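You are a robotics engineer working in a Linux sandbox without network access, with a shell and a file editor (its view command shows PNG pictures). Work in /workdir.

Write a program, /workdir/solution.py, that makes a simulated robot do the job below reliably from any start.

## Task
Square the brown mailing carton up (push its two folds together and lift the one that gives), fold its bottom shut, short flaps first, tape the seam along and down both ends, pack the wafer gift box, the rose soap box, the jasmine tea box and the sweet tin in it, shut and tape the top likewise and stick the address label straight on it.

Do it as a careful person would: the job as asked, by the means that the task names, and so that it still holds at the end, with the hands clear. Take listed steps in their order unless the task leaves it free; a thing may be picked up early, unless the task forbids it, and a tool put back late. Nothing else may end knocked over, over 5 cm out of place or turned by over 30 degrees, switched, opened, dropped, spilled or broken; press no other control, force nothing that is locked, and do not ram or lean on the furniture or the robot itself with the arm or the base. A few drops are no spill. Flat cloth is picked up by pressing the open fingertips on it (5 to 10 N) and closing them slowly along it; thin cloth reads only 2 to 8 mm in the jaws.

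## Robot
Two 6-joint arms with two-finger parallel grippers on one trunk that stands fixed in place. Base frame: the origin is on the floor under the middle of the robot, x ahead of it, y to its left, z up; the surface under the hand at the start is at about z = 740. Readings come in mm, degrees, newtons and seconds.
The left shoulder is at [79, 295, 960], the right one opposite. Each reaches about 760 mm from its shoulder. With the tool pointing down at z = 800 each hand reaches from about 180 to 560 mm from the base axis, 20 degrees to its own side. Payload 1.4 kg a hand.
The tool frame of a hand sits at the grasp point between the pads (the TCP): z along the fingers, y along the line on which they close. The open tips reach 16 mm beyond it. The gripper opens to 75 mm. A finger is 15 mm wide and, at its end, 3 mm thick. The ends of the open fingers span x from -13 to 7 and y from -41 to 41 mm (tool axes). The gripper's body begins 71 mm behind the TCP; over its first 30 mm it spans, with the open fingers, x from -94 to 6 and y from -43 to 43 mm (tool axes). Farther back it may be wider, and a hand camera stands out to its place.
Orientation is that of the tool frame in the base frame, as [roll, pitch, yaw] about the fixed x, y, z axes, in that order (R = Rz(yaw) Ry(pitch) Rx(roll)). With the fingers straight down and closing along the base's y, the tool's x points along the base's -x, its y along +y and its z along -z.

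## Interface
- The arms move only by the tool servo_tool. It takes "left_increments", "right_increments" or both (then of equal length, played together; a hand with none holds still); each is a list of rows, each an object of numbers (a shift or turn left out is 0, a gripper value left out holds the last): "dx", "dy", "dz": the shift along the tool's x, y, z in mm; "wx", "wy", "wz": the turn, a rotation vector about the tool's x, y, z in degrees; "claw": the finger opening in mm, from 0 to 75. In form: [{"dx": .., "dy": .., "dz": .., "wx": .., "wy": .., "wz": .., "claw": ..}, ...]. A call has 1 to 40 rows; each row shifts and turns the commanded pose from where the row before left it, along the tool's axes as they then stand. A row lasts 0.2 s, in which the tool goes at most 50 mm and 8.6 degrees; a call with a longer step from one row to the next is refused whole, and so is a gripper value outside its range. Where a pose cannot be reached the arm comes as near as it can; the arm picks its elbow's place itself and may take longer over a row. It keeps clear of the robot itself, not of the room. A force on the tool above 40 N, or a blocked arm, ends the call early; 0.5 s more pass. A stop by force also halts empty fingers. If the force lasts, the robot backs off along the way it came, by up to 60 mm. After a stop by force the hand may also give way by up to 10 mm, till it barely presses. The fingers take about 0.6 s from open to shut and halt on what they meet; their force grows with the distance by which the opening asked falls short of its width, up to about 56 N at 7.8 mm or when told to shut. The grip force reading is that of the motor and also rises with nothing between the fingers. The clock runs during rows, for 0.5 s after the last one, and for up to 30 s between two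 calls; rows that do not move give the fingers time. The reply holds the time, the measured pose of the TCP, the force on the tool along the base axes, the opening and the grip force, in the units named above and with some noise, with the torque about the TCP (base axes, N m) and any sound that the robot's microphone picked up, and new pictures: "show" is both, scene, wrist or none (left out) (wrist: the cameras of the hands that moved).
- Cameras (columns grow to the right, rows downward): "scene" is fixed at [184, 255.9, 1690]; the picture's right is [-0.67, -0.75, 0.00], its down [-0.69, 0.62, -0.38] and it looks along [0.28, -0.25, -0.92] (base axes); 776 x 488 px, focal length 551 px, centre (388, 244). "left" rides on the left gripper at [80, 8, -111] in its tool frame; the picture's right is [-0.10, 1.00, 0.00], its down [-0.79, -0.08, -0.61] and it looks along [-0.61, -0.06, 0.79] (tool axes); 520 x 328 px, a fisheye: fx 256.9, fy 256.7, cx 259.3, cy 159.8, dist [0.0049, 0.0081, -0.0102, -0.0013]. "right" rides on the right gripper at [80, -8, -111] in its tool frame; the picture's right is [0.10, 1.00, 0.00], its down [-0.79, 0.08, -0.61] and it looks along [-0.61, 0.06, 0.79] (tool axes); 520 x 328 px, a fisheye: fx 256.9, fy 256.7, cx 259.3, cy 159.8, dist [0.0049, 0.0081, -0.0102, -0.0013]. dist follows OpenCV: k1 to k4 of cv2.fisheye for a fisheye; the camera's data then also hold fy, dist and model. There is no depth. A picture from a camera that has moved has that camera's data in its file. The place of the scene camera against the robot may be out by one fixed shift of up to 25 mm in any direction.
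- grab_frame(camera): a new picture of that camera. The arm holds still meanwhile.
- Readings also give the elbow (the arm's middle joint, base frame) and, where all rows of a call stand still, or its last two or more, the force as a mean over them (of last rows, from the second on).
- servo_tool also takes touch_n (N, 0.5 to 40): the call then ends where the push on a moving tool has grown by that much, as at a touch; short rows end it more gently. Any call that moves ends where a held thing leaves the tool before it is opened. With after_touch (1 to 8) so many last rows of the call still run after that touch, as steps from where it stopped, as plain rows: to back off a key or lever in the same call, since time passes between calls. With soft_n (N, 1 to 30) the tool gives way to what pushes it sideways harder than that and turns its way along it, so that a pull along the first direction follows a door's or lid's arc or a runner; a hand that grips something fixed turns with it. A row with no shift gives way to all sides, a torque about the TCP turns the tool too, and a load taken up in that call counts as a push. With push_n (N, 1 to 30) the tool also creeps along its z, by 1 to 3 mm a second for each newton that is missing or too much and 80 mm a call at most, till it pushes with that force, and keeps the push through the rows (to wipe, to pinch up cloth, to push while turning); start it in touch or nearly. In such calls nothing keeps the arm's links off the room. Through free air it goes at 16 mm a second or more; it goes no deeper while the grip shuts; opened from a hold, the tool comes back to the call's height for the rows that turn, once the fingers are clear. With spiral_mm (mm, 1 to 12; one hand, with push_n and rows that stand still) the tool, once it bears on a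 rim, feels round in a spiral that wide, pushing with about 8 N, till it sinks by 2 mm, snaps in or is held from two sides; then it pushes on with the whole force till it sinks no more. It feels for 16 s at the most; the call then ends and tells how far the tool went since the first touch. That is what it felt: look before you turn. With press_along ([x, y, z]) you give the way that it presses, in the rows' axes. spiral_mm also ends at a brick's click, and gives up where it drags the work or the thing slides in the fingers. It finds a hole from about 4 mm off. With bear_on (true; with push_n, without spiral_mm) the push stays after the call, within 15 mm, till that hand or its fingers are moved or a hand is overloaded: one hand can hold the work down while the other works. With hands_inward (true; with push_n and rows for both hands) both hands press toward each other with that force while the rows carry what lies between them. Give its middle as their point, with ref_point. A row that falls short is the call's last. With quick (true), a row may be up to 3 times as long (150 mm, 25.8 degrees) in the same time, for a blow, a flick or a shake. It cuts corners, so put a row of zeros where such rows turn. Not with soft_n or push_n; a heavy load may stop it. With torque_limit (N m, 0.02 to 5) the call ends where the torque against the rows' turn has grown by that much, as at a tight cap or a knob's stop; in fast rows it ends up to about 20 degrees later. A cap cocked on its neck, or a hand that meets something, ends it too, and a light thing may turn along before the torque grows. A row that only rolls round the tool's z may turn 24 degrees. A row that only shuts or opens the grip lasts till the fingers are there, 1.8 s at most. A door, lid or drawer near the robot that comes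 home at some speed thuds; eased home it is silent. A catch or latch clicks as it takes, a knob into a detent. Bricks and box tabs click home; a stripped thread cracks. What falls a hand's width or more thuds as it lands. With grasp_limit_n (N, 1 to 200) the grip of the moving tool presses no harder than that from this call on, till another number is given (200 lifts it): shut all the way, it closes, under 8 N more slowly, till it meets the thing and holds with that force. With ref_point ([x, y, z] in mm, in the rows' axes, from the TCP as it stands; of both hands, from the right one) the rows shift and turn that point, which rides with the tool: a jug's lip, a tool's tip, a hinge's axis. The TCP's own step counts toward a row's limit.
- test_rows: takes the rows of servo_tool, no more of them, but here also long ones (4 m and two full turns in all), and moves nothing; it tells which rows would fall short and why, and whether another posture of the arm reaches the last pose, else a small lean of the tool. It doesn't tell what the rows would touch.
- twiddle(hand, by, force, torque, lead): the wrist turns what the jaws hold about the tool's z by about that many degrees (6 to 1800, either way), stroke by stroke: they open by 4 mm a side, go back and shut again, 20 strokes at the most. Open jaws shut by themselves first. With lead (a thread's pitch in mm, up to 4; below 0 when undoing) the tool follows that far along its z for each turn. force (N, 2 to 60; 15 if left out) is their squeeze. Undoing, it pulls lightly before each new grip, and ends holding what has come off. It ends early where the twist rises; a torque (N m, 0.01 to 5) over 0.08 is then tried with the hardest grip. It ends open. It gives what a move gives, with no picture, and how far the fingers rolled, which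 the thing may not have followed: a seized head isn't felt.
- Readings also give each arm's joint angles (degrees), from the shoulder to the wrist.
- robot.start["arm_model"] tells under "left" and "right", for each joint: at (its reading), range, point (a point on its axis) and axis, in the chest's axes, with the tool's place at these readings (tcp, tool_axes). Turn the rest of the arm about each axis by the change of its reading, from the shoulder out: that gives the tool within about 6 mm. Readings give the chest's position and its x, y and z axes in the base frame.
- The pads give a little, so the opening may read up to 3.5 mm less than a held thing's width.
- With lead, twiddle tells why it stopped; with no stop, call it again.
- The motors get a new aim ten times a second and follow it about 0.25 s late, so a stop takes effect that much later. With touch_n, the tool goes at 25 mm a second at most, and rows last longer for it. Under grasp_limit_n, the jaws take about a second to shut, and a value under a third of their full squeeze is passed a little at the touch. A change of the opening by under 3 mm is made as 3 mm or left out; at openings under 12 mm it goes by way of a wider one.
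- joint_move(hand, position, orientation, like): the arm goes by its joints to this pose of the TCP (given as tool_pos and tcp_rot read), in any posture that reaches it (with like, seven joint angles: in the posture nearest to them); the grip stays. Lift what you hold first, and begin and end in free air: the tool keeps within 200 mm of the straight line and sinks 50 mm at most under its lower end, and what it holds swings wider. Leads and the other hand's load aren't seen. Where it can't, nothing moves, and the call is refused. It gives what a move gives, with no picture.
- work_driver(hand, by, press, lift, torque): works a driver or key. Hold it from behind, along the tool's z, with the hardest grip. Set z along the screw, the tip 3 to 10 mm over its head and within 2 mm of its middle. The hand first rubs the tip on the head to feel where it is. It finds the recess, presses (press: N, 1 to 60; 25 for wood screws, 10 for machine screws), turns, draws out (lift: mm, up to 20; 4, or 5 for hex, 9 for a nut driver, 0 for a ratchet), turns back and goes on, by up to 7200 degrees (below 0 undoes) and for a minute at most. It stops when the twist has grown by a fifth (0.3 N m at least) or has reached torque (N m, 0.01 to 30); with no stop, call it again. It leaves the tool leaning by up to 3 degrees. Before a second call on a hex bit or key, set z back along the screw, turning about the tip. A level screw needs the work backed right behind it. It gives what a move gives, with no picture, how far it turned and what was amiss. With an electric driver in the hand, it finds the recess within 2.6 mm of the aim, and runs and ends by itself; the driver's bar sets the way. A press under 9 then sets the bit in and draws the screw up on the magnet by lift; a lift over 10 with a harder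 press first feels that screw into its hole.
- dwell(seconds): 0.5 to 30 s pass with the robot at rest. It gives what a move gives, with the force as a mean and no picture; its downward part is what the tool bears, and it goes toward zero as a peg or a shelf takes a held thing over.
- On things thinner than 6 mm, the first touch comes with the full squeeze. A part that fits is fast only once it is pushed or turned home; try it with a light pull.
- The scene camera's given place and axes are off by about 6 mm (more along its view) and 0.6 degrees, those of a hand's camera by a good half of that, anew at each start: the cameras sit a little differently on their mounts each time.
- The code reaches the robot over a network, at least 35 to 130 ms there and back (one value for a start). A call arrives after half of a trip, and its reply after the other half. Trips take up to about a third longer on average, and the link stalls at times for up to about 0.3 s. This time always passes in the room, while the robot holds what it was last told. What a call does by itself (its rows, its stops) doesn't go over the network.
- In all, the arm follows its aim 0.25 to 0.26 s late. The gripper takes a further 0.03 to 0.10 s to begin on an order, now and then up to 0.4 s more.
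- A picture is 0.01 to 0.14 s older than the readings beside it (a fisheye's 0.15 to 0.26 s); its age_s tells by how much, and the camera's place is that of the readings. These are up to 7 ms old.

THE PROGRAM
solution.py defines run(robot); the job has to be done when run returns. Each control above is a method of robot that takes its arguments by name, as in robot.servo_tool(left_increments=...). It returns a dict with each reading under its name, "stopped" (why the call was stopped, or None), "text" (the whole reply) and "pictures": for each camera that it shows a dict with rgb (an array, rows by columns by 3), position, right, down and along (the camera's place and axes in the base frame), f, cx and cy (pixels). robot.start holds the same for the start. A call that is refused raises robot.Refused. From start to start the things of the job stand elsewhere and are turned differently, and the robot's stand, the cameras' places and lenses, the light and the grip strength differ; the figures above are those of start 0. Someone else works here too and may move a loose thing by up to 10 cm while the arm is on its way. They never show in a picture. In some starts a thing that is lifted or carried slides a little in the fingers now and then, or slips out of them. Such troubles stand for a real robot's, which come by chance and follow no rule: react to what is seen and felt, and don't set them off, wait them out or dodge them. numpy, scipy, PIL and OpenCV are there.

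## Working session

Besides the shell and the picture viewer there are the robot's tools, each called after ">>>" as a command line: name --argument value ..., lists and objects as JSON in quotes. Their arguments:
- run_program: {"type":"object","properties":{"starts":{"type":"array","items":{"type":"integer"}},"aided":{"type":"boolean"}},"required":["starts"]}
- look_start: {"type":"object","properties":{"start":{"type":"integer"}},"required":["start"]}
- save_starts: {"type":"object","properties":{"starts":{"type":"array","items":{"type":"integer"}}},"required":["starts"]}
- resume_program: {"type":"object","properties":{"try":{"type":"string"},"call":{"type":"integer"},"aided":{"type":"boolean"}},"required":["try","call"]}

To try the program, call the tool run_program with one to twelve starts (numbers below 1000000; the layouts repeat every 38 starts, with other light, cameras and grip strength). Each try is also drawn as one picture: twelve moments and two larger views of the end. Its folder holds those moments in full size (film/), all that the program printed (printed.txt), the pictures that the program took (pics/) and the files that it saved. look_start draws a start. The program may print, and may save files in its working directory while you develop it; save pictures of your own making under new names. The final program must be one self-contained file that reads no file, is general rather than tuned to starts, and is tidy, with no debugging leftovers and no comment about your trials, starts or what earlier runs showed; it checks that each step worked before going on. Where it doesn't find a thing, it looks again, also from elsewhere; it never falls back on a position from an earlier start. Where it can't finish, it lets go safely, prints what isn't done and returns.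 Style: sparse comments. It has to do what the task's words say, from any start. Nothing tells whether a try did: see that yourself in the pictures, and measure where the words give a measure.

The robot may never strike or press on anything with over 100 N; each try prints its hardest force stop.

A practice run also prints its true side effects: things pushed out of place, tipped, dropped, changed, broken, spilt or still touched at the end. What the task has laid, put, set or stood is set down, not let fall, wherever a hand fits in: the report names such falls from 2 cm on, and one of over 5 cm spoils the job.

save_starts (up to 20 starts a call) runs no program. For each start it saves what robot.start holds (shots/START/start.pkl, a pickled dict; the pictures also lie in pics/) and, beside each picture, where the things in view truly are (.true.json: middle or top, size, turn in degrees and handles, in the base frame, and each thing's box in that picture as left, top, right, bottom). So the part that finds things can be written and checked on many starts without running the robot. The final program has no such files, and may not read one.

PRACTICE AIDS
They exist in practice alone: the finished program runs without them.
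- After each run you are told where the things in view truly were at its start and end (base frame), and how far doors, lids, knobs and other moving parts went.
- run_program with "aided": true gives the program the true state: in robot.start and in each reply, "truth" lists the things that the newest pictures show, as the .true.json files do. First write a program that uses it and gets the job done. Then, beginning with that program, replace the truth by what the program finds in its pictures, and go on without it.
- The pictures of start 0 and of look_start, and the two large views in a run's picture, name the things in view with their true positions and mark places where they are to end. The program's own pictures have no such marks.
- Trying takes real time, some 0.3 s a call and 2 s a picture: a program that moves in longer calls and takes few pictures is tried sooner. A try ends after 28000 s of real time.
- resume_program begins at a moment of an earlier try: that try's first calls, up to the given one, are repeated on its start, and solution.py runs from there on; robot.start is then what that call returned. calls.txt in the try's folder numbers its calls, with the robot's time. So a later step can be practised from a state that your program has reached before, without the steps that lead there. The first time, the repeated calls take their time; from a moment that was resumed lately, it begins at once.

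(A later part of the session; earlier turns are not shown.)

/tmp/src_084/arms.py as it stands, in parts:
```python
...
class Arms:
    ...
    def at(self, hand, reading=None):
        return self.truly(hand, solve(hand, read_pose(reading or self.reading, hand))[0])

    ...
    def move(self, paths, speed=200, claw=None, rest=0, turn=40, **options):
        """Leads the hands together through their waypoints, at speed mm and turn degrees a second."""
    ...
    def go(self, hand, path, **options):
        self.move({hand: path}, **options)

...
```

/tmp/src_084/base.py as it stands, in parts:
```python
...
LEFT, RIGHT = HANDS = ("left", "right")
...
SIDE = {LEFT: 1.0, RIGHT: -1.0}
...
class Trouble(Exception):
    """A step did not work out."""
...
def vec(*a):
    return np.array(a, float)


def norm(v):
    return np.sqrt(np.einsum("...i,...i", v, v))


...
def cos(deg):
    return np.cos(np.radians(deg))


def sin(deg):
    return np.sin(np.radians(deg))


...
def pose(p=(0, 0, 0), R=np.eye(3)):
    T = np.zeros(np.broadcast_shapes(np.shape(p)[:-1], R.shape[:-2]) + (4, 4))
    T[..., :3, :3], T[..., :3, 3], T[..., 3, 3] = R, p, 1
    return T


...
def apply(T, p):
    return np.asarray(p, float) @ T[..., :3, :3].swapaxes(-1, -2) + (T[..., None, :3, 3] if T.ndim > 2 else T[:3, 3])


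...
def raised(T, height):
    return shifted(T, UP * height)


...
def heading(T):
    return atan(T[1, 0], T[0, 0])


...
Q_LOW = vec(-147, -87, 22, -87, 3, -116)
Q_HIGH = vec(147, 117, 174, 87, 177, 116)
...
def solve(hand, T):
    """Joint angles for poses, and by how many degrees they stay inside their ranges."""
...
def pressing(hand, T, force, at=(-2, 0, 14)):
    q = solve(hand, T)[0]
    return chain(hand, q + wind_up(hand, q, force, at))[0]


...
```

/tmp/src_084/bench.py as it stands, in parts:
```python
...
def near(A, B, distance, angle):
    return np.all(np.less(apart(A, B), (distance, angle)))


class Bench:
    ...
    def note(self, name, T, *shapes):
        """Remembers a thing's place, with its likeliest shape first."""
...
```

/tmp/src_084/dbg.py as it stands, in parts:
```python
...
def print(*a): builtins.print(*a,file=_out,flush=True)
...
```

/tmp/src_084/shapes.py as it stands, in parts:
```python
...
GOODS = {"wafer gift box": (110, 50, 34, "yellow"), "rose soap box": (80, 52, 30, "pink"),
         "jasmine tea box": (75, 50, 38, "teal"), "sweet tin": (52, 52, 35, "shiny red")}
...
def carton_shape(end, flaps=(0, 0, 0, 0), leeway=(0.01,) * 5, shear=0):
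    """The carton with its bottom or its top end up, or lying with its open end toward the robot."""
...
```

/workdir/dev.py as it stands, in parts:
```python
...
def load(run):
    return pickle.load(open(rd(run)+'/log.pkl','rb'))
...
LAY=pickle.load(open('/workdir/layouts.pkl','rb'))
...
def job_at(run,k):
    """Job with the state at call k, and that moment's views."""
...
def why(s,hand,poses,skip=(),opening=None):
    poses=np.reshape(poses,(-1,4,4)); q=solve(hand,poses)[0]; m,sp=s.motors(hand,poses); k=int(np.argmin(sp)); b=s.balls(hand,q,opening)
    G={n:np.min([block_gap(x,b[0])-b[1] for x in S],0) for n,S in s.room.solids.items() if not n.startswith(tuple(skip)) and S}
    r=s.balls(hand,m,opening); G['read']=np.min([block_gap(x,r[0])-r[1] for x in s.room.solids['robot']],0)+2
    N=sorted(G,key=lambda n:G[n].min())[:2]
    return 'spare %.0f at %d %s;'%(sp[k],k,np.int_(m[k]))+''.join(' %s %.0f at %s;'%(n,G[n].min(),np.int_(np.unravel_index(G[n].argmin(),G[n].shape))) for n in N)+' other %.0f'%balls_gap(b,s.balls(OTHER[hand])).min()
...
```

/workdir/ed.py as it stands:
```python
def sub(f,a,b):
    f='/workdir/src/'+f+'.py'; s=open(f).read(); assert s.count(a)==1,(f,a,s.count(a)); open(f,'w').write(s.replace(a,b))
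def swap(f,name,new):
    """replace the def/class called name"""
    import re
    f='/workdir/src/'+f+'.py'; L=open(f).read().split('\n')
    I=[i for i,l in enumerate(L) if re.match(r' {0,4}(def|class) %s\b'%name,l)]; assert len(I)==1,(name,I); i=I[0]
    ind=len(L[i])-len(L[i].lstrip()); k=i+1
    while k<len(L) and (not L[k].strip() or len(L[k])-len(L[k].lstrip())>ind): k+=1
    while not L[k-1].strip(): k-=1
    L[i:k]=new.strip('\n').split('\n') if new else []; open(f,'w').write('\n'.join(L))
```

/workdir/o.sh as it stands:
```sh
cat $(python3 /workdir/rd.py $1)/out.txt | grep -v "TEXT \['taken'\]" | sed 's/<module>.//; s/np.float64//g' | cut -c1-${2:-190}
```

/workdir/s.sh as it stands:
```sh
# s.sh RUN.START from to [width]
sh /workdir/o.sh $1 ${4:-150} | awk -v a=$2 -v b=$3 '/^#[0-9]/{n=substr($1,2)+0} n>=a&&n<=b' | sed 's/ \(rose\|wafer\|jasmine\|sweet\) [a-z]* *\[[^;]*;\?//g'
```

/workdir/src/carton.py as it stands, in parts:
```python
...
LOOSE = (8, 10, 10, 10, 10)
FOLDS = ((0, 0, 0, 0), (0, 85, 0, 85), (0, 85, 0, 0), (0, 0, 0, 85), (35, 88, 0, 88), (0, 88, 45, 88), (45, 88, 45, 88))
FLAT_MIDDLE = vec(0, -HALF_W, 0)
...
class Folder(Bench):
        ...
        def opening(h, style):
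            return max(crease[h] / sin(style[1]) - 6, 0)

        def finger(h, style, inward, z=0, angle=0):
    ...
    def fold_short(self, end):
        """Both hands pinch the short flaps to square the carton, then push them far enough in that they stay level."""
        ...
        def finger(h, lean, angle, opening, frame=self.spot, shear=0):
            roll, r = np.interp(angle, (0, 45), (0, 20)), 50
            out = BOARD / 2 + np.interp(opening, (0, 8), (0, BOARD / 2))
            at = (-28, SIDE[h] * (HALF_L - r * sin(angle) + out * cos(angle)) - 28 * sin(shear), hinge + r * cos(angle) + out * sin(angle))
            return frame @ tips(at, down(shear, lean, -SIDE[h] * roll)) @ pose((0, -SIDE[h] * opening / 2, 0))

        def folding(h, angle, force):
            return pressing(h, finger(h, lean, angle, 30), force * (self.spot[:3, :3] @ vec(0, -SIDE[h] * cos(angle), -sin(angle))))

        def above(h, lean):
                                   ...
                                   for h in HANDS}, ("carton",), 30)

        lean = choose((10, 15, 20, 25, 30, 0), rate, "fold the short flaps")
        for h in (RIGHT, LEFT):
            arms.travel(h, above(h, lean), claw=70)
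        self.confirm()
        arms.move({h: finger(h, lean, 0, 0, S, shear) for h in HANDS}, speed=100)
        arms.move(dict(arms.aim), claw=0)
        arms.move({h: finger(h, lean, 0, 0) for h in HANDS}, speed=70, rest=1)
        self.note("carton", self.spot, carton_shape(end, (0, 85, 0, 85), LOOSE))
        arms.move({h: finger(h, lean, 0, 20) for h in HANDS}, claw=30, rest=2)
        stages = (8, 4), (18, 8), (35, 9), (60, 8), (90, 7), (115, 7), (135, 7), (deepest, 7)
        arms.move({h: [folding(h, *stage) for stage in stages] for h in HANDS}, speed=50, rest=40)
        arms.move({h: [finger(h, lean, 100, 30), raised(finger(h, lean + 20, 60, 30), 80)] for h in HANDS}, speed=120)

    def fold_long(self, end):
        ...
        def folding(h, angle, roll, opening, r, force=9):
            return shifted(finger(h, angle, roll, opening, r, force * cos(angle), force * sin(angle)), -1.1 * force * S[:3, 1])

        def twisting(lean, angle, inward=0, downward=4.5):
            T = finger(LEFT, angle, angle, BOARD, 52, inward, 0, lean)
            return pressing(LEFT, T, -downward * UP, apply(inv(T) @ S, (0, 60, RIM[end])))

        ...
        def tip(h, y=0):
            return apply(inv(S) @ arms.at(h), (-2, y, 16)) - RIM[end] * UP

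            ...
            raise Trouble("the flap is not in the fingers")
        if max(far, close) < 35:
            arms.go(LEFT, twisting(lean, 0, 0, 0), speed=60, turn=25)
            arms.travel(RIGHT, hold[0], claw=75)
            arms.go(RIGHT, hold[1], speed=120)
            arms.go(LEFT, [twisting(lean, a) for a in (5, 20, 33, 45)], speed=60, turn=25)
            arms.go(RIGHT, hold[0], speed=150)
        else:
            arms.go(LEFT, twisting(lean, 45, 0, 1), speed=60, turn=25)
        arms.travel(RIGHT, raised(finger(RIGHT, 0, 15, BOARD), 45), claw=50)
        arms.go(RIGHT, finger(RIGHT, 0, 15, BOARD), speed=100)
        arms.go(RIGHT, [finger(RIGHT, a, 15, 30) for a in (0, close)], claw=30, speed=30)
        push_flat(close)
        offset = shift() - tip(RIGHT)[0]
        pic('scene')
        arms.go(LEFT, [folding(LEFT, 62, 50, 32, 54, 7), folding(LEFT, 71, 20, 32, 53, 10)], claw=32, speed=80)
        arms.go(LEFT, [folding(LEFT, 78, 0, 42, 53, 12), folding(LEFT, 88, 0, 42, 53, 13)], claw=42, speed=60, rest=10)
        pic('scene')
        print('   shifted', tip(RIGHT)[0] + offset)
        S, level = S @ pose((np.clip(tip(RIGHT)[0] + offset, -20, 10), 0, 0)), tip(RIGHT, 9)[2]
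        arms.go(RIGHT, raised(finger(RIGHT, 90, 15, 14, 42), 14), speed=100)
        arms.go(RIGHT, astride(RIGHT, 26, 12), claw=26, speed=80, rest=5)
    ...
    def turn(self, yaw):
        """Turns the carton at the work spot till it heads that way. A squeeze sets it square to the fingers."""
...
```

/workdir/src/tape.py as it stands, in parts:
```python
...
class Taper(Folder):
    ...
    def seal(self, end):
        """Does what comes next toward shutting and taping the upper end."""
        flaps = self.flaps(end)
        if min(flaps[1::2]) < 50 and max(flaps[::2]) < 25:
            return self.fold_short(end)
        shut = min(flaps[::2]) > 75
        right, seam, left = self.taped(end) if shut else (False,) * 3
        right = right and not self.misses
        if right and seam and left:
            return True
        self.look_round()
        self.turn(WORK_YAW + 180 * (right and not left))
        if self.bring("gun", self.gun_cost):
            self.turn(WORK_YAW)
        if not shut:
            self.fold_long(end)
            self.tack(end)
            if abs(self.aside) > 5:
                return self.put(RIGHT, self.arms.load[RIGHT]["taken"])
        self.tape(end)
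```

```bash
cd /workdir && sh s.sh 084.164 104 146 150 | grep -v "^    T" | cut -c1-140; sh s.sh 084.164 104 146 170 | grep "^    T" | uniq | tail -7
```

```text
#106 fold_long/travel l t 191.3 [464  91 990] e [  6   4 -10] F [ 1.  -0.5  0.8] op 50.2
   moved? -4580
#108 seal/fold_long l t 192.9 [479  48 972] e [ 4  4 -8] F [-2.3  1.1 -0.1] op 50.2
#109 fold_long/grip l t 194.1 [480  47 974] e [ 5  3 -7] F [-0.5 -0.2  0.3] op 2.7
#110 seal/fold_long l t 194.8 [480  47 974] e [ 5  3 -7] F [-0.7  0.4  0.4] op 2.7
#111 fold_long/travel r t 197.3 [ 399  -89 1027] e [-2  2 -4] F [-3.2 -3.1 -2.6] op 74.9
#112 seal/fold_long r t 199.1 [391 -91 921] e [1 4 2] F [-0.7  0.6  2.2] op 74.9
#113 seal/fold_long l t 202.2 [448  32 987] e [31 -9 68] F [-0.1  7.2 18.6] op 15.2
#114 seal/fold_long r t 203.6 [ 402  -89 1024] e [ 1  2 -7] F [-0.6 -1.1 -1.8] op 74.9
#115 fold_long/travel r t 207.0 [ 355  -84 1029] e [ 0  1 -2] F [1.4 0.4 0.5] op 49.8
#116 seal/fold_long r t 208.2 [359 -82 989] e [4 3 3] F [ 1.3 -0.2  2.7] op 49.8
#117 seal/fold_long r t 209.6 [366 -79 988] e [-1  2 -2] F [-2.8 -0.5 -0.6] op 29.6
#118 fold_long/push_flat l t 211.2 [422   0 988] e [29 -1 49] F [ 0.   5.2 10.6] op 13.7
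#118 fold_long/push_flat r t 211.2 [408 -66 986] e [-14  -2  -4] F [-5.9 -2.9 -2.2] op 29.6
   near flap 57 8 0 -32
#119 fold_long/push_flat l t 212.8 [430   9 987] e [  6 -20  40] F [-2.7  2.1  9.5] op 13.7
#119 fold_long/push_flat r t 212.8 [416 -72 934] e [10  2 10] F [-3.4 -2.   3.7] op 29.6
   near flap 92 5 0 -20
#120 fold_long/push_flat l t 214.0 [431  11 981] e [  6 -20  37] F [-2.1  1.9  9.8] op 15.2
#120 fold_long/push_flat r t 214.0 [413 -73 929] e [20 14 31] F [-0.9  0.8  7.5] op 29.6
#121 fold_long/push_flat l t 215.2 [426  10 974] e [  6 -18  39] F [-3.3  3.9 10.3] op 19.4
#121 fold_long/push_flat r t 215.2 [405 -78 922] e [19 12 25] F [-2.1 -0.9  6. ] op 13.7
#123 seal/fold_long l t 217.6 [417  10 961] e [ 63 -29  80] F [ 1.1  1.5 11.3] op 33.1
#124 seal/fold_long l t 221.2 [432  18 959] e [ 75 -36  90] F [-0.3  2.6 16.2] op 42.2
   shifted -25.44433637222111
#126 seal/fold_long r t 222.5 [384 -74 949] e [ 0  0 -2] F [ 2.6 -0.7  0.7] op 13.7
#127 seal/fold_long r t 225.5 [414 -95 898] e [1 5 5] F [ 0.6 -0.1  1.5] op 25.5
   proud -10.478006582299088
#129 seal/fold_long l t 230.0 [344  46 859] e [ 3  5 -2] F [ 0.5 -0.1  0.6] op 36.1
#130 seal/fold_long r t 232.6 [ 503 -132  997] e [61 11 -5] F [-3.6  0.9 -0.5] op 25.5
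=== TROUBLE in seal: the long flaps are not down [fold_long] at call 131 (no readings)
#132 let_go/let_go r t 233.5 [ 501 -132  992] e [ 0  2 -6] F [ 3.6 -0.6  0.8] op 25.5
   chose back off -4.6 T(500,-148,1007,-52) (5, 0.0s)
#133 let_go/let_go l t 234.3 [344  47 860] e [ 3  5 -6] F [ 0.6 -1.1 -0.8] op 36.1
   chose back off 42.4 T(339,53,957,118) (1, 0.0s)
#134 let_go/let_go l t 236.1 [341  60 949] e [ 2  7 -9] F [ 0.2  0.5 -1.8] op 36.1
#135 park/travel l t 238.9 [296 415 979] e [-4 -5 -1] F [-0.4 -0.3 -0.4] op 74.9
#136 park/travel r t 242.9 [ 304 -416  976] e [ 4  4 -4] F [0.8 0.1 0.1] op 74.9
=== 4 seal ['bottom'] round at call 138
   carton [(117, 0.18, 56, 2), (79, 0.13, 79, 5), (76, 0.14, 76, 6)] [ 392 -262] 81 [-1  2  5 -5  4]
   carton [(117, 0.18, 56, 2), (79, 0.13, 79, 5), (76, 0.14, 76, 6)] [ 392 -262] 81 [-1  2  5 -5  4]
   carton [(144, 0.25, 91, 2), (139, 0.26, 94, 4), (105, 0.2, 95, 4)] [ 402 -355] -52 [  7   5   0 -12 -13]
#142 park/travel l t 274.6 [416 398 978] e [-4 -2 -8] F [-1.3  0.   0.3] op 74.9
#143 park/travel r t 276.4 [ 419 -398  983] e [-1  2 -2] F [-1.1  1.4  0.3] op 74.9
   carton [(104, 0.26, 40, 2), (74, 0.22, 38, 4), (72, 0.22, 43, 6)] [ 424 -278] 82 [ -9  -7   0   3 -11]
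   carton [(257, 0.55, 58, 2), (218, 0.53, 58, 4), (221, 0.46, 53, 2)] [ 377 -337] -14 [ -1 -11   7  -3   4]
   chose fold the short flaps -19.6 30 (6, 0.0s)
      ease left -20: spare -18 at 0 [-67  56  23  62  53 -38]; carton's inside 15 at [ 0 11]; other 999
      ease right 4: spare 43 at 0 [-33 -32 130  32  76 -11]; carton's inside -11 at [ 5 25]; other 999
=== TROUBLE in seal: no room or reach to fold the short flaps [fold_short/choose/choose] at call 146 (no readings)
    T bbf=4 bw=87 fbf=-1 ftf=10 lbf=103 ltf=1 lw=92 rbf=33 rw=92 c inside [ 401 -121  917] -67.0 ; ja
    T bbf=-2 bw=92 fbf=-1 ftf=0 lbf=107 ltf=1 lw=87 rbf=33 rw=87 c inside [ 420 -108  909] -63.0 ; ja
    T bbf=-1 btf=7 bw=92 fbf=-1 lbf=113 ltf=1 lw=87 rbf=35 rw=87 c inside [ 410 -119  911] -66.0 ; ja
    T bbf=-1 bw=92 fbf=-1 ftf=0 lbf=92 ltf=1 lw=87 rbf=32 rw=87 c inside [ 428 -106  911] -65.0 ; jas
    T bbf=-2 bw=92 fbf=-1 ftf=1 lbf=85 lw=88 rbf=27 rtf=0 rw=88 c inside [ 358 -373  940] -133.0 ; ja
    T bbf=-2 btf=7 bw=92 fbf=-1 ftf=1 lbf=85 lw=88 rbf=27 rw=88 c inside [ 358 -373  940] -133.0 ; ja
    T bbf=-2 btf=7 bw=92 fbf=-1 lbf=84 lw=87 rbf=27 rtf=0 rw=87 c inside [ 376 -350  935] -104.0 ; ja
```

```bash
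cd /workdir && python3 - <<'E'
from ed import *
sub('carton',"""FOLDS = ((0, 0, 0, 0), (0, 85, 0, 85), (0, 85, 0, 0), (0, 0, 0, 85), (35, 88, 0, 88), (0, 88, 45, 88), (45, 88, 45, 88))""",
"""FOLDS = ((0, 0, 0, 0), (0, 85, 0, 85), (0, 85, 0, 0), (0, 0, 0, 85), (0, 85, 0, 35), (0, 35, 0, 85),
         (35, 88, 0, 88), (0, 88, 45, 88), (45, 88, 45, 88))""")
sub('carton',"""            return pressing(h, finger(h, lean, angle, 30), force * (self.spot[:3, :3] @ vec(0, -SIDE[h] * cos(angle), -sin(angle))))
""","""            return pressing(h, finger(h, lean, angle, 30, S), force * (S[:3, :3] @ vec(0, -SIDE[h] * cos(angle), -sin(angle))))
""")
sub('carton',"""        arms.move({h: finger(h, lean, 0, 0) for h in HANDS}, speed=70, rest=1)
        self.note("carton", self.spot, carton_shape(end, (0, 85, 0, 85), LOOSE))
        arms.move({h: finger(h, lean, 0, 20) for h in HANDS}, claw=30, rest=2)
        stages = (8, 4), (18, 8), (35, 9), (60, 8), (90, 7), (115, 7), (135, 7), (deepest, 7)
        arms.move({h: [folding(h, *stage) for stage in stages] for h in HANDS}, speed=50, rest=40)
        arms.move({h: [finger(h, lean, 100, 30), raised(finger(h, lean + 20, 60, 30), 80)] for h in HANDS}, speed=120)
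""","""        if max(map(arms.opening, HANDS)) > 0.8:
            S = self.spot
        arms.move({h: finger(h, lean, 0, 0, S) for h in HANDS}, speed=70, rest=1)
        self.note("carton", S, carton_shape(end, (0, 85, 0, 85), LOOSE))
        arms.move({h: finger(h, lean, 0, 20, S) for h in HANDS}, claw=30, rest=2)
        stages = (8, 4), (18, 8), (35, 9), (60, 8), (90, 7), (115, 7), (135, 7), (deepest, 7)
        for first in (0, 3, 3):
            arms.move({h: [folding(h, *stage) for stage in stages[first:]] for h in HANDS}, speed=50, rest=40)
            lag = (arms.at(RIGHT) - arms.at(LEFT))[2, 3]
            print('   lag', lag)
            if abs(lag) < 30:
                break
            S = S @ pose((0, 12 * np.sign(lag), 0))
            arms.move({h: [finger(h, lean, a, 30, S) for a in (100, 45)] for h in HANDS}, speed=100)
        arms.move({h: [finger(h, lean, 100, 30, S), raised(finger(h, lean + 20, 60, 30, S), 80)] for h in HANDS}, speed=120)
""")
sub('carton',"""then push them far enough in that they stay level.\"\"\"""","""then push them far enough in that they stay level.
        If the carton slides, one finger comes too near its hinge and lags; both then try again farther along.\"\"\"""")
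sub('carton',"""            arms.go(LEFT, twisting(lean, 45, 0, 1), speed=60, turn=25)
""","""            arms.go(LEFT, twisting(lean, 45, 0, 1), speed=60, turn=25)
        print('   far flap', arms.opening(LEFT), tip(LEFT))
        if arms.opening(LEFT) > 10:
            arms.go(LEFT, pinch, speed=60, turn=25)
            raise Trouble("the far flap jams")
""")
sub('tape',"""            return self.fold_short(end)
""","""            if not near(self.eyes.places["carton"], self.spot, 50, 35):
                self.turn(heading(self.spot))
            return self.fold_short(end)
""")
E
cat xb.py; grep -h "seal/fold_long l.*op" runs/07[46]*/out.txt runs/084*/out.txt | awk '$NF<25 && $NF>3.2' | cut -c1-120 | head -20; sh s.sh 084.169 415 470 150 | grep -v "^    T" | cut -c1-150
```

```text
import sys,pickle,glob,base64,os
src=''.join(open(f'src/{f}.py').read() for f in open('order.txt').read().split()+['dbg','x'])
if len(sys.argv)>1:
    d=__import__('rd').rd(sys.argv[1]); n=int(sys.argv[2])
    L=pickle.load(open(d+'/log.pkl','rb'))
    rd=[r for r in L[:n+1] if r and 'left_tool_pos' in r][-1]
    truth={t['name'].replace('brown mailing carton','c'):t for r in L[:n+1] if r and r.get('pictures') for t in r.get('truth') or []}
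    st=dict(n=n,state=L[n]['state'],truth=truth,reading={k:v for k,v in rd.items() if k not in('pictures','state','truth')})
    src=src.replace('STATE=None','STATE=%r'%base64.b64encode(pickle.dumps(st)).decode()); print('resume',d,'t',rd['t'])
compile(src,'solution.py','exec')
open('solution.py','w').write(src)
#113 seal/fold_long l t 202.2 [448  32 987] e [31 -9 68] F [-0.1  7.2 18.6] op 15.2
#416 pack/grip r t 680.7 [453 -13 799] e [ 2 -9  6] F [ 0.1  0.2 -0.3] op 57.3
#417 steps/pack r t 683.5 [445 -39 979] e [ 0 -9 -4] F [2.  1.4 0.5] op 57.3
=== 10 pack ['jasmine tea box'] round at call 417
#418 park/travel r t 686.2 [ 304 -418  983] e [4 2 3] F [ 2.5 -1.4  0.8] op 75.0
   gun [(211, 0.89, 49, 0)] [ 544 -276] 69 []
  
   feeder [(186, 0.8, 43, 0)] [496 320] 20 []
   carton [(898, 0.9, 135, 0)] [450 -50] 26 [ 0  1  1  0 -1]
   inside jasmine tea box None 0.97753453
=== 10 pack ['jasmine tea box'] done at call 421 (no readings)
   gun [(211, 0.89, 49, 0)] [ 544 -276] 69 []
  
   feeder [(186, 0.8, 43, 0)] [496 320] 20 []
  
   shift sweet tin right drag cost 9.0 [ 737 -142] -1 -> [ 695 -210] -16 z [ 0.8  0.1 -0.6]
#422 hover/travel r t 696.2 [ 727 -152  830] e [ 4 -9 -7] F [-6.8 -1.1  0.3] op 75.0
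  
#425 bring/pick r t 697.5 [ 727 -152  803] e [ 4 -9 -6] F [-3.1 -0.8  1.1] op 75.0
#426 pick/settle r t 698.8 [ 726 -151  762] e [ 3 -8 -5] F [ 0.2 -0.3  0.1] op 75.0
#427 pick/settle r t 699.8 [ 724 -151  756] e [ 4 -9 -4] F [0.3 0.1 0.4] op 75.0
#428 pick/grip r t 702.5 [ 722 -151  751] e [ 1 -9 -9] F [-0.8 -0.2  0.3] op 26.4
  TEXT ['stopped in row 1 (right hand): the held thing left the tool; the commanded pose is now the measured one']
=== TROUBLE in pack: stopped in row 1 (right hand): the held thing left the tool; the commanded pose is now the measured one [bring/pick/grip] at call
#429 let_go/let_go r t 703.5 [ 722 -151  751] e [  0  -8 -13] F [ 0.8 -0.9  0.7] op 42.6
   chose back off 25.4 T(705,-144,849,147) (1, 0.0s)
#430 let_go/let_go r t 705.4 [ 704 -154  832] e [ -1 -10 -17] F [-3.5 -1.1 -1.2] op 42.6
#431 let_go/let_go l t 706.1 [286 422 975] e [-10   2  -1] F [-0.6 -0.7 -0.3] op 75.0
#432 park/travel l t 707.1 [290 423 979] e [-10   3  -1] F [-0.6 -0.4 -1. ] op 75.0
#433 park/travel r t 710.5 [ 308 -415  982] e [8 5 2] F [ 2.1 -0.6  0.8] op 74.4
=== 11 pack ['sweet tin'] round at call 435
   gun [(208, 0.89, 43, 0)] [ 544 -276] 69 []
  
   feeder [(191, 0.83, 49, 0)] [496 319] 20 []
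  
   shift sweet tin right drag cost 10.8 [ 758 -150] -1 -> [ 695 -210] -16 z [ 0.8  0.1 -0.6]
   chose draw it near -0.1 (right 30 46 -80) (60, 0.0s)
#439 hover/travel r t 722.2 [ 715 -199  863] e [ 3 -7 -9] F [ 6.7  0.2 -0.4] op 74.4
  
#442 bring/draw_near r t 724.0 [ 714 -199  820] e [ 2 -7 -6] F [ 5.4  0.9 -0.3] op 27.0
#443 bring/draw_near r t 730.0 [ 688 -215  768] e [20  1 24] F [5.1 0.7 3.8] op 26.4
#444 bring/draw_near r t 731.2 [ 684 -221  812] e [ -2  -5 -15] F [1.4 1.1 0. ] op 27.0
#445 park/travel r t 735.3 [ 306 -415  983] e [6 5 3] F [ 0.8 -0.3  0. ] op 74.7
  
   shift sweet tin right drag cost 10.8 [ 758 -151] -1 -> [ 695 -210] -16 z [ 0.8  0.1 -0.6]
   chose draw it near -0.2 (right 30 46 -80) (60, 0.0s)
#449 hover/travel r t 745.1 [ 713 -199  863] e [ 1 -7 -9] F [ 1.  -0.8  0.4] op 74.7
  
#452 bring/draw_near r t 746.7 [ 714 -199  820] e [ 2 -6 -6] F [-1.3 -0.2  0.9] op 27.3
#453 bring/draw_near r t 752.6 [ 682 -213  755] e [13  3 11] F [2.3 0.4 1.2] op 27.0
#454 bring/draw_near r t 753.8 [ 684 -221  812] e [ -2  -5 -14] F [ 1.6 -0.3 -1.4] op 27.3
#455 park/travel r t 758.0 [ 306 -416  981] e [6 4 1] F [ 1.5 -0.8  1.4] op 75.0
  
   shift sweet tin right drag cost 8.1 [ 736 -164] -1 -> [ 695 -210] -16 z [ 0.8  0.  -0.6]
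#459 hover/travel r t 767.0 [ 723 -173  829] e [ 1 -9 -9] F [-3.4 -0.7  0.1] op 75.0
  
#462 park/travel r t 770.6 [ 301 -417  983] e [1 3 3] F [-0.3  0.6 -0.3] op 75.0
  
#466 hover/travel r t 774.3 [ 721 -174  825] e [  1 -13 -13] F [-5.2  0.   0.2] op 75.0
#467 bring/pick r t 775.2 [ 722 -172  798] e [  2 -10 -12] F [-5.9 -0.7  0.4] op 75.0
#468 pick/settle r t 776.6 [ 720 -170  759] e [ -1  -9 -10] F [-0.3 -0.5  1.3] op 75.0
#469 pick/settle r t 777.6 [ 721 -170  756] e [  0  -9 -10] F [-2.4 -1.9  0.7] op 75.0
#470 pick/grip r t 780.2 [ 726 -168  761] e [ 4 -8 -4] F [-0.4 -0.2  0.4] op 35.1
```

```bash
cd /workdir && export OMP_NUM_THREADS=1; sed -n '1,200p' src/shapes.py | grep -n "GOODS\|def good" | head; sed -n '/^GOODS/,/^LIES/p' src/shapes.py; python3 cp.py 84.169 3 1.2 424:right 467:right 461:right; sh o.sh 084.169 | awk '/^#[0-9]/{n=substr($1,2)+0} n>=420&&n<=536' | grep -E "shift|grip r|chose draw|^   sweet" | cut -c1-130 | uniq
```

```text
11:GOODS = {"wafer gift box": (110, 50, 34, "yellow"), "rose soap box": (80, 52, 30, "pink"),
89:def good_lies(x, y, z, colour):
125:LIES = {"gun": list(gun_lies()), **{name: list(good_lies(*size)) for name, size in GOODS.items()}}
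GOODS = {"wafer gift box": (110, 50, 34, "yellow"), "rose soap box": (80, 52, 30, "pink"),
         "jasmine tea box": (75, 50, 38, "teal"), "sweet tin": (52, 52, 35, "shiny red")}
TOP_ONLY = dict(rings=(1,), uprights=False)
BEAM = slab((-70, -420, 810), (180, 400, 865), "grey")


class Shape:
    """A thing's parts, and how its angles arrange them in its frame."""

    odds = 1.0

    def __init__(self, parts, arrange=None, angles=(), leeway=(), yaws=(-90, 90), doubt=400, probes=None):
        self.parts, self.angles, self.leeway, self.yaws, self.doubt = parts, vec(*angles), leeway, yaws, doubt
        self.arrange = arrange or (lambda angles: pose(np.zeros((len(parts), 3))))
        corners = [apply(T, part.corners) for part, T in zip(parts, self.arrange(self.angles))]
        self.corners = np.vstack(corners)
        self.outline = cv2.convexHull(np.float32(self.corners[:, :2]))[:, 0]
        rng = np.random.default_rng(0)
        count = 40 // len(parts) + 1
        inner = [(part.colour, 0.9 * rng.dirichlet(np.full(len(c), 1.5 / len(c)), count) @ c + 0.1 * c.mean(0))
                 for part, c in zip(parts, corners)]
        ways = rz(np.arange(0, 360, 22.5))[:, :, 0]
        reach = [next(r for r in range(0, 400, 4) if cv2.pointPolygonTest(
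            self.outline, tuple(map(float, self.outline.mean(0) + r * way[:2])), True) < -12) for way in ways]
        self.probes = probes or inner + [("table", vec(*self.outline.mean(0), 0) + ways * np.c_[reach])]

    def blocks(self, T):
        return [block(T @ P, part.corners.min(0), part.corners.max(0))
                for part, P in zip(self.parts, self.arrange(self.angles))]


def carton_panels(shear, upper, lower):
    """Poses of the walls (far, left, near, right) and their flaps, about the middle of the upright tube."""
    poses = []
    for i in range(4):
        middle = vec(0, HALF_L, 0) if i % 2 else HALF_W * vec(cos(shear), sin(shear), 0)
        wall = pose(middle * (1 if i < 2 else -1), rz(90 * i + shear * (i % 2))) @ pose((BOARD / 2, 0, 0))
        hinge = UP * (WALL / 2 - BOARD * (i % 2))
        poses += [wall, wall @ pose(hinge, ry(-upper[i])), wall @ pose(-hinge, rx(180) @ ry(-lower))]
    return np.array(poses)


def carton_shape(end, flaps=(0, 0, 0, 0), leeway=(0.01,) * 5, shear=0):
    """The carton with its bottom or its top end up, or lying with its open end toward the robot."""
    parts = []
    for half, short in [(HALF_L, 0), (HALF_W, BOARD)] * 2:
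        parts += [slab((-BOARD / 2, -half, short - WALL / 2), (BOARD / 2, half, WALL / 2 - short), "card")]
        parts += [slab((-BOARD / 2, 2 - half, 0), (BOARD / 2, half - 2, FLAP - short / 3), "card")] * 2

    def arrange(a):
        if end in RIM:
            return raised(carton_panels(a[0], a[1:], 90 * (end == "top")), RIM[end] - WALL / 2)
        body = pose((0, HALF_W * sin(a[0]), BOARD + HALF_W * cos(a[0])), ry(-90))
        return body @ carton_panels(a[0], a[1:], 90 * (end == "tipped"))

    shape = Shape(parts, arrange, (shear, *flaps), leeway)
    shape.end = end
    return shape


class Loose(Shape):
    """A thing that can be picked up, lying turned by R. Let go when turned by onward, it falls toward its proper face."""

    def __init__(self, parts, R, onward, balls, weight, squeeze, **search):
        def resting(R):
            return pose(-UP * min((part.corners @ R[2]).min() for part in parts), R)

        self.lie, self.weight, self.squeeze = resting(R), weight, squeeze
        super().__init__(parts, lambda angles: np.array([self.lie] * len(parts)), **search)
        self.tipped = None if onward is None else resting(onward) @ inv(self.lie)
        self.balls = np.c_[apply(self.lie, balls[:, :3]), balls[:, 3]]
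        self.width, self.holds, self.turns = None, [], (0, 180)

    def load(self, grip):
        return dict(grip=grip, width=self.width, weight=self.weight, middle=apply(inv(grip), self.balls[:, :3].mean(0)),
                    balls=np.c_[apply(inv(grip), self.balls[:, :3]), self.balls[:, 3]])


def good_lies(x, y, z, colour):
    part = drum((0, 0), x / 2, -z / 2, z / 2, colour) if x == y else slab((-x / 2, -y / 2, -z / 2), (x / 2, y / 2, z / 2), colour)
    balls = vec(*product((17 - x / 2, 0, x / 2 - 17), (-10, 10), [0], [22]))
    for R, onward in [(rx(0), None), (rx(90), rx(42)), (rx(90) @ rz(90), rx(52) @ rz(90))][:3 - (x == y)]:
        is_round = x == y and onward is None
        shape = Loose([part], R, onward, balls, 1, 11 if colour == "teal" else 22, yaws=(0, 1) if is_round else (-90, 90))
        length, shape.width, height = np.abs(R) @ (x, y, z)
        shape.holds = [(0, 0, height - 15), (22 - length / 2, 0, height - 15)][:1 + (length > 60)]
        shape.turns = range(0, 360, 30 if is_round else 180)
        yield shape


def gun_lies():
    hub = drum(ROLL, 36, 56, 58, "red", **TOP_ONLY)
    plate = Prism([(-41, -32), (97, -42), (138, -41), (66, 27), (-41, 21)], 0, 2, "steel", rings=(0,), uprights=False, only=(0, 2, 3, 4))
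    roll, roller = drum(ROLL, 54, 6.5, 54.5, "tape"), drum(ROLLER, 11.5, 0, 57, "dark")
    handle = slab((-152, -32, 16), (-23, -10, 44), "red")
    balls = vec((141, -51, 44, 14), (141, -51, 16, 14), (115, -35, 15, 16), (*ROLL, 30), (-138, -21, 30, 18),
                (-105, -21, 30, 18), (-70, -21, 30, 18), *[(*(ROLL + rz(a) @ (28, 0, 0)), 28) for a in range(0, 360, 60)])
    on_back, on_front, on_hub = ry(-21.8) @ rx(-90), ry(-6) @ rx(90), ry(-4.5) @ rx(180)
    for parts, R, onward in (([hub, roll, handle], rx(0), None), ([roll, handle], on_back, rx(45) @ on_back),
                             ([roll, handle], on_front, rx(-45) @ on_front), ([handle, plate, roll], on_hub, rx(-14) @ on_back)):
        shape = Loose(parts + [roller], R, onward, balls, 4.5, 200, yaws=(-180, 180), doubt=900)
        shape.width, shape.holds = np.abs(R[1]) @ (0, 22, 28), [apply(shape.lie, HANDLE) + (4 if onward is None else -11, 0, -13)]
        yield shape


def leaflet_shape():
    sheet, across = pose((-96, 0, 2), ry(28)), range(-200, 201, 25)
    margin = [(0, y, 14) for y in across] + list(product([0], (-203, 203), range(40, 290, 40)))
    table = [(-110, y, 0) for y in across] + list(product((-90, -70, -50), (-228, 228), [0]))
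    drawings = list(product([0], (-148, -135, -122, -13, 0, 13, 122, 135, 148), (45, 130, 215)))
    return Shape([slab((0, -210, 0), (1, 210, 297), "paper")], lambda a: sheet[None], doubt=20000,
                 probes=[("paper", apply(sheet, margin)), ("table", vec(*table)), ("card", apply(sheet, drawings))])


LIES = {"gun": list(gun_lies()), **{name: list(good_lies(*size)) for name, size in GOODS.items()}}
(394, 1872, 3)
   sweet tin [(32, 0.74, 70, 0), (28, 0.68, 70, 0), (24, 0.6, 68, 0)] [ 737 -142] -1 []
#428 pick/grip r t 702.5 [ 722 -151  751] e [ 1 -9 -9] F [-0.8 -0.2  0.3] op 26.4
   sweet tin [(51, 0.96, 82, 0)] [ 758 -150] -1 []
   shift sweet tin right drag cost 10.8 [ 758 -150] -1 -> [ 695 -210] -16 z [ 0.8  0.1 -0.6]
   chose draw it near -0.1 (right 30 46 -80) (60, 0.0s)
   sweet tin [(43, 0.68, 94, 0), (43, 0.67, 96, 0), (43, 0.67, 96, 0)] [ 759 -151] -1 []
   sweet tin [(54, 0.96, 96, 0)] [ 758 -151] -1 []
   shift sweet tin right drag cost 10.8 [ 758 -151] -1 -> [ 695 -210] -16 z [ 0.8  0.1 -0.6]
   chose draw it near -0.2 (right 30 46 -80) (60, 0.0s)
   sweet tin [(45, 0.7, 94, 0)] [ 760 -145] -1 []
   sweet tin [(44, 0.67, 120, 0), (42, 0.66, 119, 0), (42, 0.66, 119, 0)] [ 736 -164] -1 []
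   shift sweet tin right drag cost 8.1 [ 736 -164] -1 -> [ 695 -210] -16 z [ 0.8  0.  -0.6]
   sweet tin [(13, 0.17, 63, 0), (11, 0.12, 43, 0), (11, 0.11, 31, 0)] [ 728 -157] -1 []
   sweet tin [(39, 0.66, 106, 0), (39, 0.65, 107, 0), (38, 0.66, 107, 0)] [ 734 -162] -1 []
#470 pick/grip r t 780.2 [ 726 -168  761] e [ 4 -8 -4] F [-0.4 -0.2  0.4] op 35.1
#471 pick/grip r t 781.2 [ 722 -169  755] e [  0  -9 -10] F [-0.1 -0.4  0.2] op 75.0
   sweet tin [(16, 0.24, 47, 0), (14, 0.24, 42, 0), (14, 0.2, 30, 0)] [ 787 -164] -1 []
   sweet tin [(30, 0.52, 101, 0), (29, 0.51, 101, 0), (28, 0.49, 102, 0)] [ 755 -170] -1 []
   shift sweet tin right drag cost 6.2 [ 755 -170] -1 -> [ 695 -245] -16 z [ 0.8 -0.1 -0.6]
   chose draw it near -1.8 (right 30 46 -80) (60, 0.0s)
   sweet tin [(26, 0.45, 88, 0), (23, 0.37, 84, 0), (23, 0.36, 88, 0)] [ 758 -153] -1 []
   sweet tin [(33, 0.52, 104, 0), (32, 0.52, 105, 0), (32, 0.52, 105, 0)] [ 756 -171] -1 []
   shift sweet tin right drag cost 6.5 [ 756 -171] -1 -> [ 695 -245] -16 z [ 0.8 -0.1 -0.6]
   chose draw it near -1.8 (right 30 46 -80) (60, 0.0s)
   sweet tin [(25, 0.42, 85, 0), (25, 0.42, 88, 0), (24, 0.41, 84, 0)] [ 758 -153] -1 []
   sweet tin [(28, 0.47, 104, 0), (28, 0.47, 104, 0), (27, 0.45, 104, 0)] [ 754 -167] -1 []
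   shift sweet tin right drag cost 6.1 [ 754 -167] -1 -> [ 695 -245] -16 z [ 0.8 -0.1 -0.6]
   chose draw it near -1.8 (right 30 46 -80) (60, 0.0s)
   sweet tin [(26, 0.44, 87, 0), (25, 0.42, 85, 0), (24, 0.4, 85, 0)] [ 758 -153] -1 []
   sweet tin [(29, 0.51, 105, 0), (29, 0.5, 104, 0), (28, 0.47, 104, 0)] [ 755 -168] -1 []
   shift sweet tin right drag cost 6.4 [ 755 -168] -1 -> [ 695 -245] -16 z [ 0.8 -0.1 -0.6]
   chose draw it near -1.8 (right 30 46 -80) (60, 0.0s)
   sweet tin [(24, 0.42, 86, 0), (24, 0.39, 86, 0), (23, 0.37, 87, 0)] [ 759 -152] -1 []
   sweet tin [(27, 0.47, 103, 0), (27, 0.47, 103, 0), (26, 0.45, 103, 0)] [ 754 -167] -1 []
   shift sweet tin right drag cost 6.2 [ 754 -167] -1 -> [ 695 -245] -16 z [ 0.8 -0.1 -0.6]
   chose draw it near -1.8 (right 30 46 -80) (60, 0.0s)
   sweet tin [(25, 0.44, 85, 0), (24, 0.39, 90, 0), (24, 0.39, 89, 0)] [ 759 -151] -1 []
   sweet tin [(29, 0.49, 106, 0), (27, 0.45, 105, 0), (27, 0.45, 104, 0)] [ 755 -168] -1 []
   shift sweet tin right drag cost 6.4 [ 755 -168] -1 -> [ 695 -245] -16 z [ 0.8 -0.1 -0.6]
   chose draw it near -1.8 (right 30 46 -80) (60, 0.0s)
   sweet tin [(24, 0.43, 88, 0), (24, 0.41, 89, 0), (23, 0.37, 89, 0)] [ 759 -152] -1 []
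```

View /workdir/v/a.png

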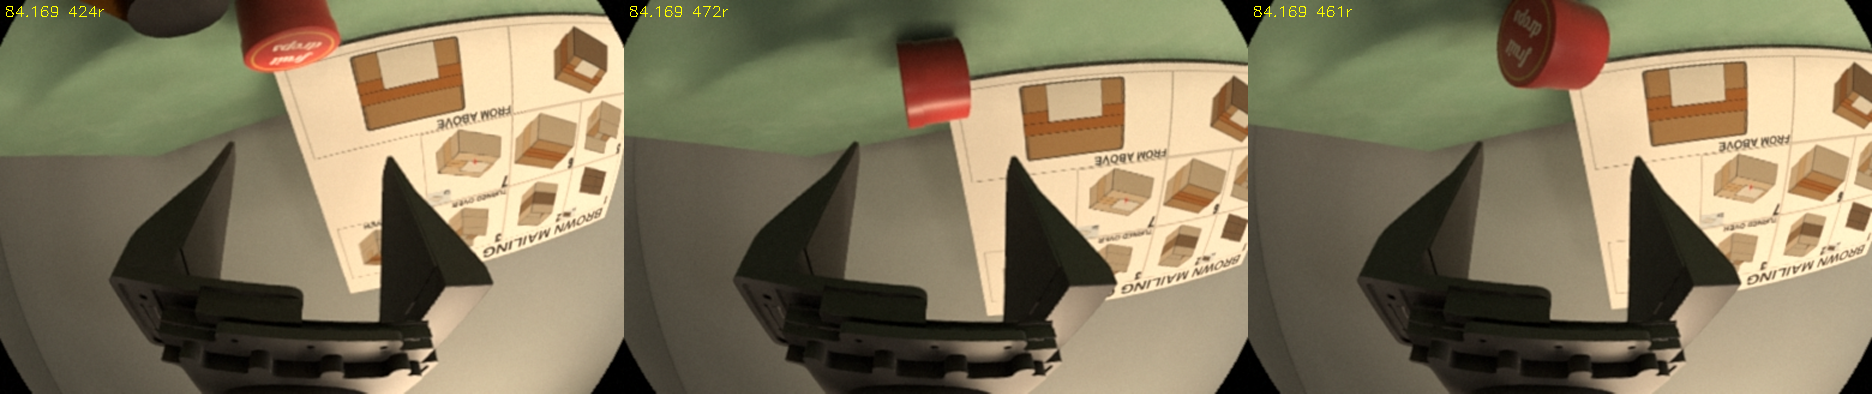

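```bash
cd /workdir && export OMP_NUM_THREADS=1; sed -n '/^def tips/,/^$/p;/^def down/,/^$/p' src/base.py; sed -n '/^def hand_balls/,/^def arm_balls/p' src/room.py; python3 - <<'E'
from dev import *
L=load('84.169'); j=job_at('84.169',427)[0]
T=j.eyes.places['sweet tin']
print(T[:3,3],[ (t['centre'] if 'centre' in t else t['top']) for k in (423,424,434,435,436) for t in L[k].get('truth') or [] if L[k].get('pictures') and 'sweet' in t['name']])
for k in (426,427,428):
    A=j.arms.at(RIGHT,L[k]); print(k,apply(A,(-2,0,16))-T[:3,3],A[:3,2],np.int_(solve(RIGHT,A)[0]))
h,G=j.failed[-1]; print(apply(G,(-2,0,16))-T[:3,3]); print(why(j.arms,RIGHT,[G,raised(G,70)],('sweet',),75)); print(Q_LOW,Q_HIGH)
far=sorted([(round(min(norm(T[:2,3]-(60,s*300)) for s in (1,-1))),k,n[:5]) for k in range(38) for n,T in LAY[k].items() if n in GOODS])[::-1][:24]; print(far)
E
```

```text
def down(yaw=0.0, lean=0.0, roll=0.0):
    """Fingers down, the camera behind them as seen along yaw; the tips lean ahead and roll to the left."""
    return rz(yaw) @ ry(-lean) @ rx(roll) @ DOWN

def tips(p, R):
    """The tool pose that has the middle between the fingertips at p."""
    return pose(p, R) @ pose((2, 0, -16))

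def hand_balls(hand, opening):
    h, c = opening / 2, 8 * SIDE[hand]
    half = vec((-2, h + 2, 11, 5), (-5, h + 2, 0, 7), (-2, h + 4, -15, 8), (-22, h + 3, -15, 8), (-5, h + 7, -35, 11),
               (-42, h + 5, -36, 11), (-8, h + 9, -56, 15), (-75, h + 6, -58, 16), (-18, 22, -80, 23), (-72, 22, -80, 23),
               (-85, 47, -76, 12))
    middle = vec((-44, 0, -120, 32), (-44, 0, -175, 36), (20, c, -128, 9), (55, c, -128, 9), (88, c, -123, 19))
    return np.vstack([half, half * vec(1, -1, 1, 1), middle])


def arm_balls(hand, q, on_tool):
[ 737.7 -142.2  740. ] [[735.0, -140.0, 757.0], [735.0, -140.0, 757.0], [756.0, -149.0, 757.0], [756.0, -149.0, 757.0]]
426 [ 2.9 -0.3 27.2] [ 0.8  0.1 -0.5] [13 72 53 -3 96 27]
427 [ 1.  -0.2 21.5] [ 0.8  0.1 -0.5] [13 72 55 -5 96 27]
428 [-1.4 -0.3 16.4] [ 0.8  0.1 -0.5] [13 72 55 -5 96 27]
[ 0.  0. 20.]
spare 12 at 1 [11 68 47 10 93 25]; carton -2 at [ 0 26]; gun 4 at [ 0 19]; other 492
[-147.  -87.   22.  -87.    3. -116.] [147. 117. 174.  87. 177. 116.]
[(716, 7, 'rose '), (708, 33, 'jasmi'), (699, 33, 'wafer'), (696, 21, 'jasmi'), (696, 1, 'wafer'), (694, 17, 'sweet'), (688, 5, 'sweet'), (686, 18, 'jasmi'), (684, 7, 'wafer'), (683, 15, 'rose '), (683, 12, 'jasmi'), (681, 15, 'jasmi'), (670, 21, 'wafer'), (670, 7, 'jasmi'), (668, 25, 'jasmi'), (668, 14, 'sweet'), (668, 12, 'rose '), (660, 20, 'rose '), (656, 28, 'jasmi'), (655, 17, 'rose '), (651, 35, 'jasmi'), (649, 12, 'wafer'), (647, 18, 'rose '), (647, 11, 'rose ')]
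```

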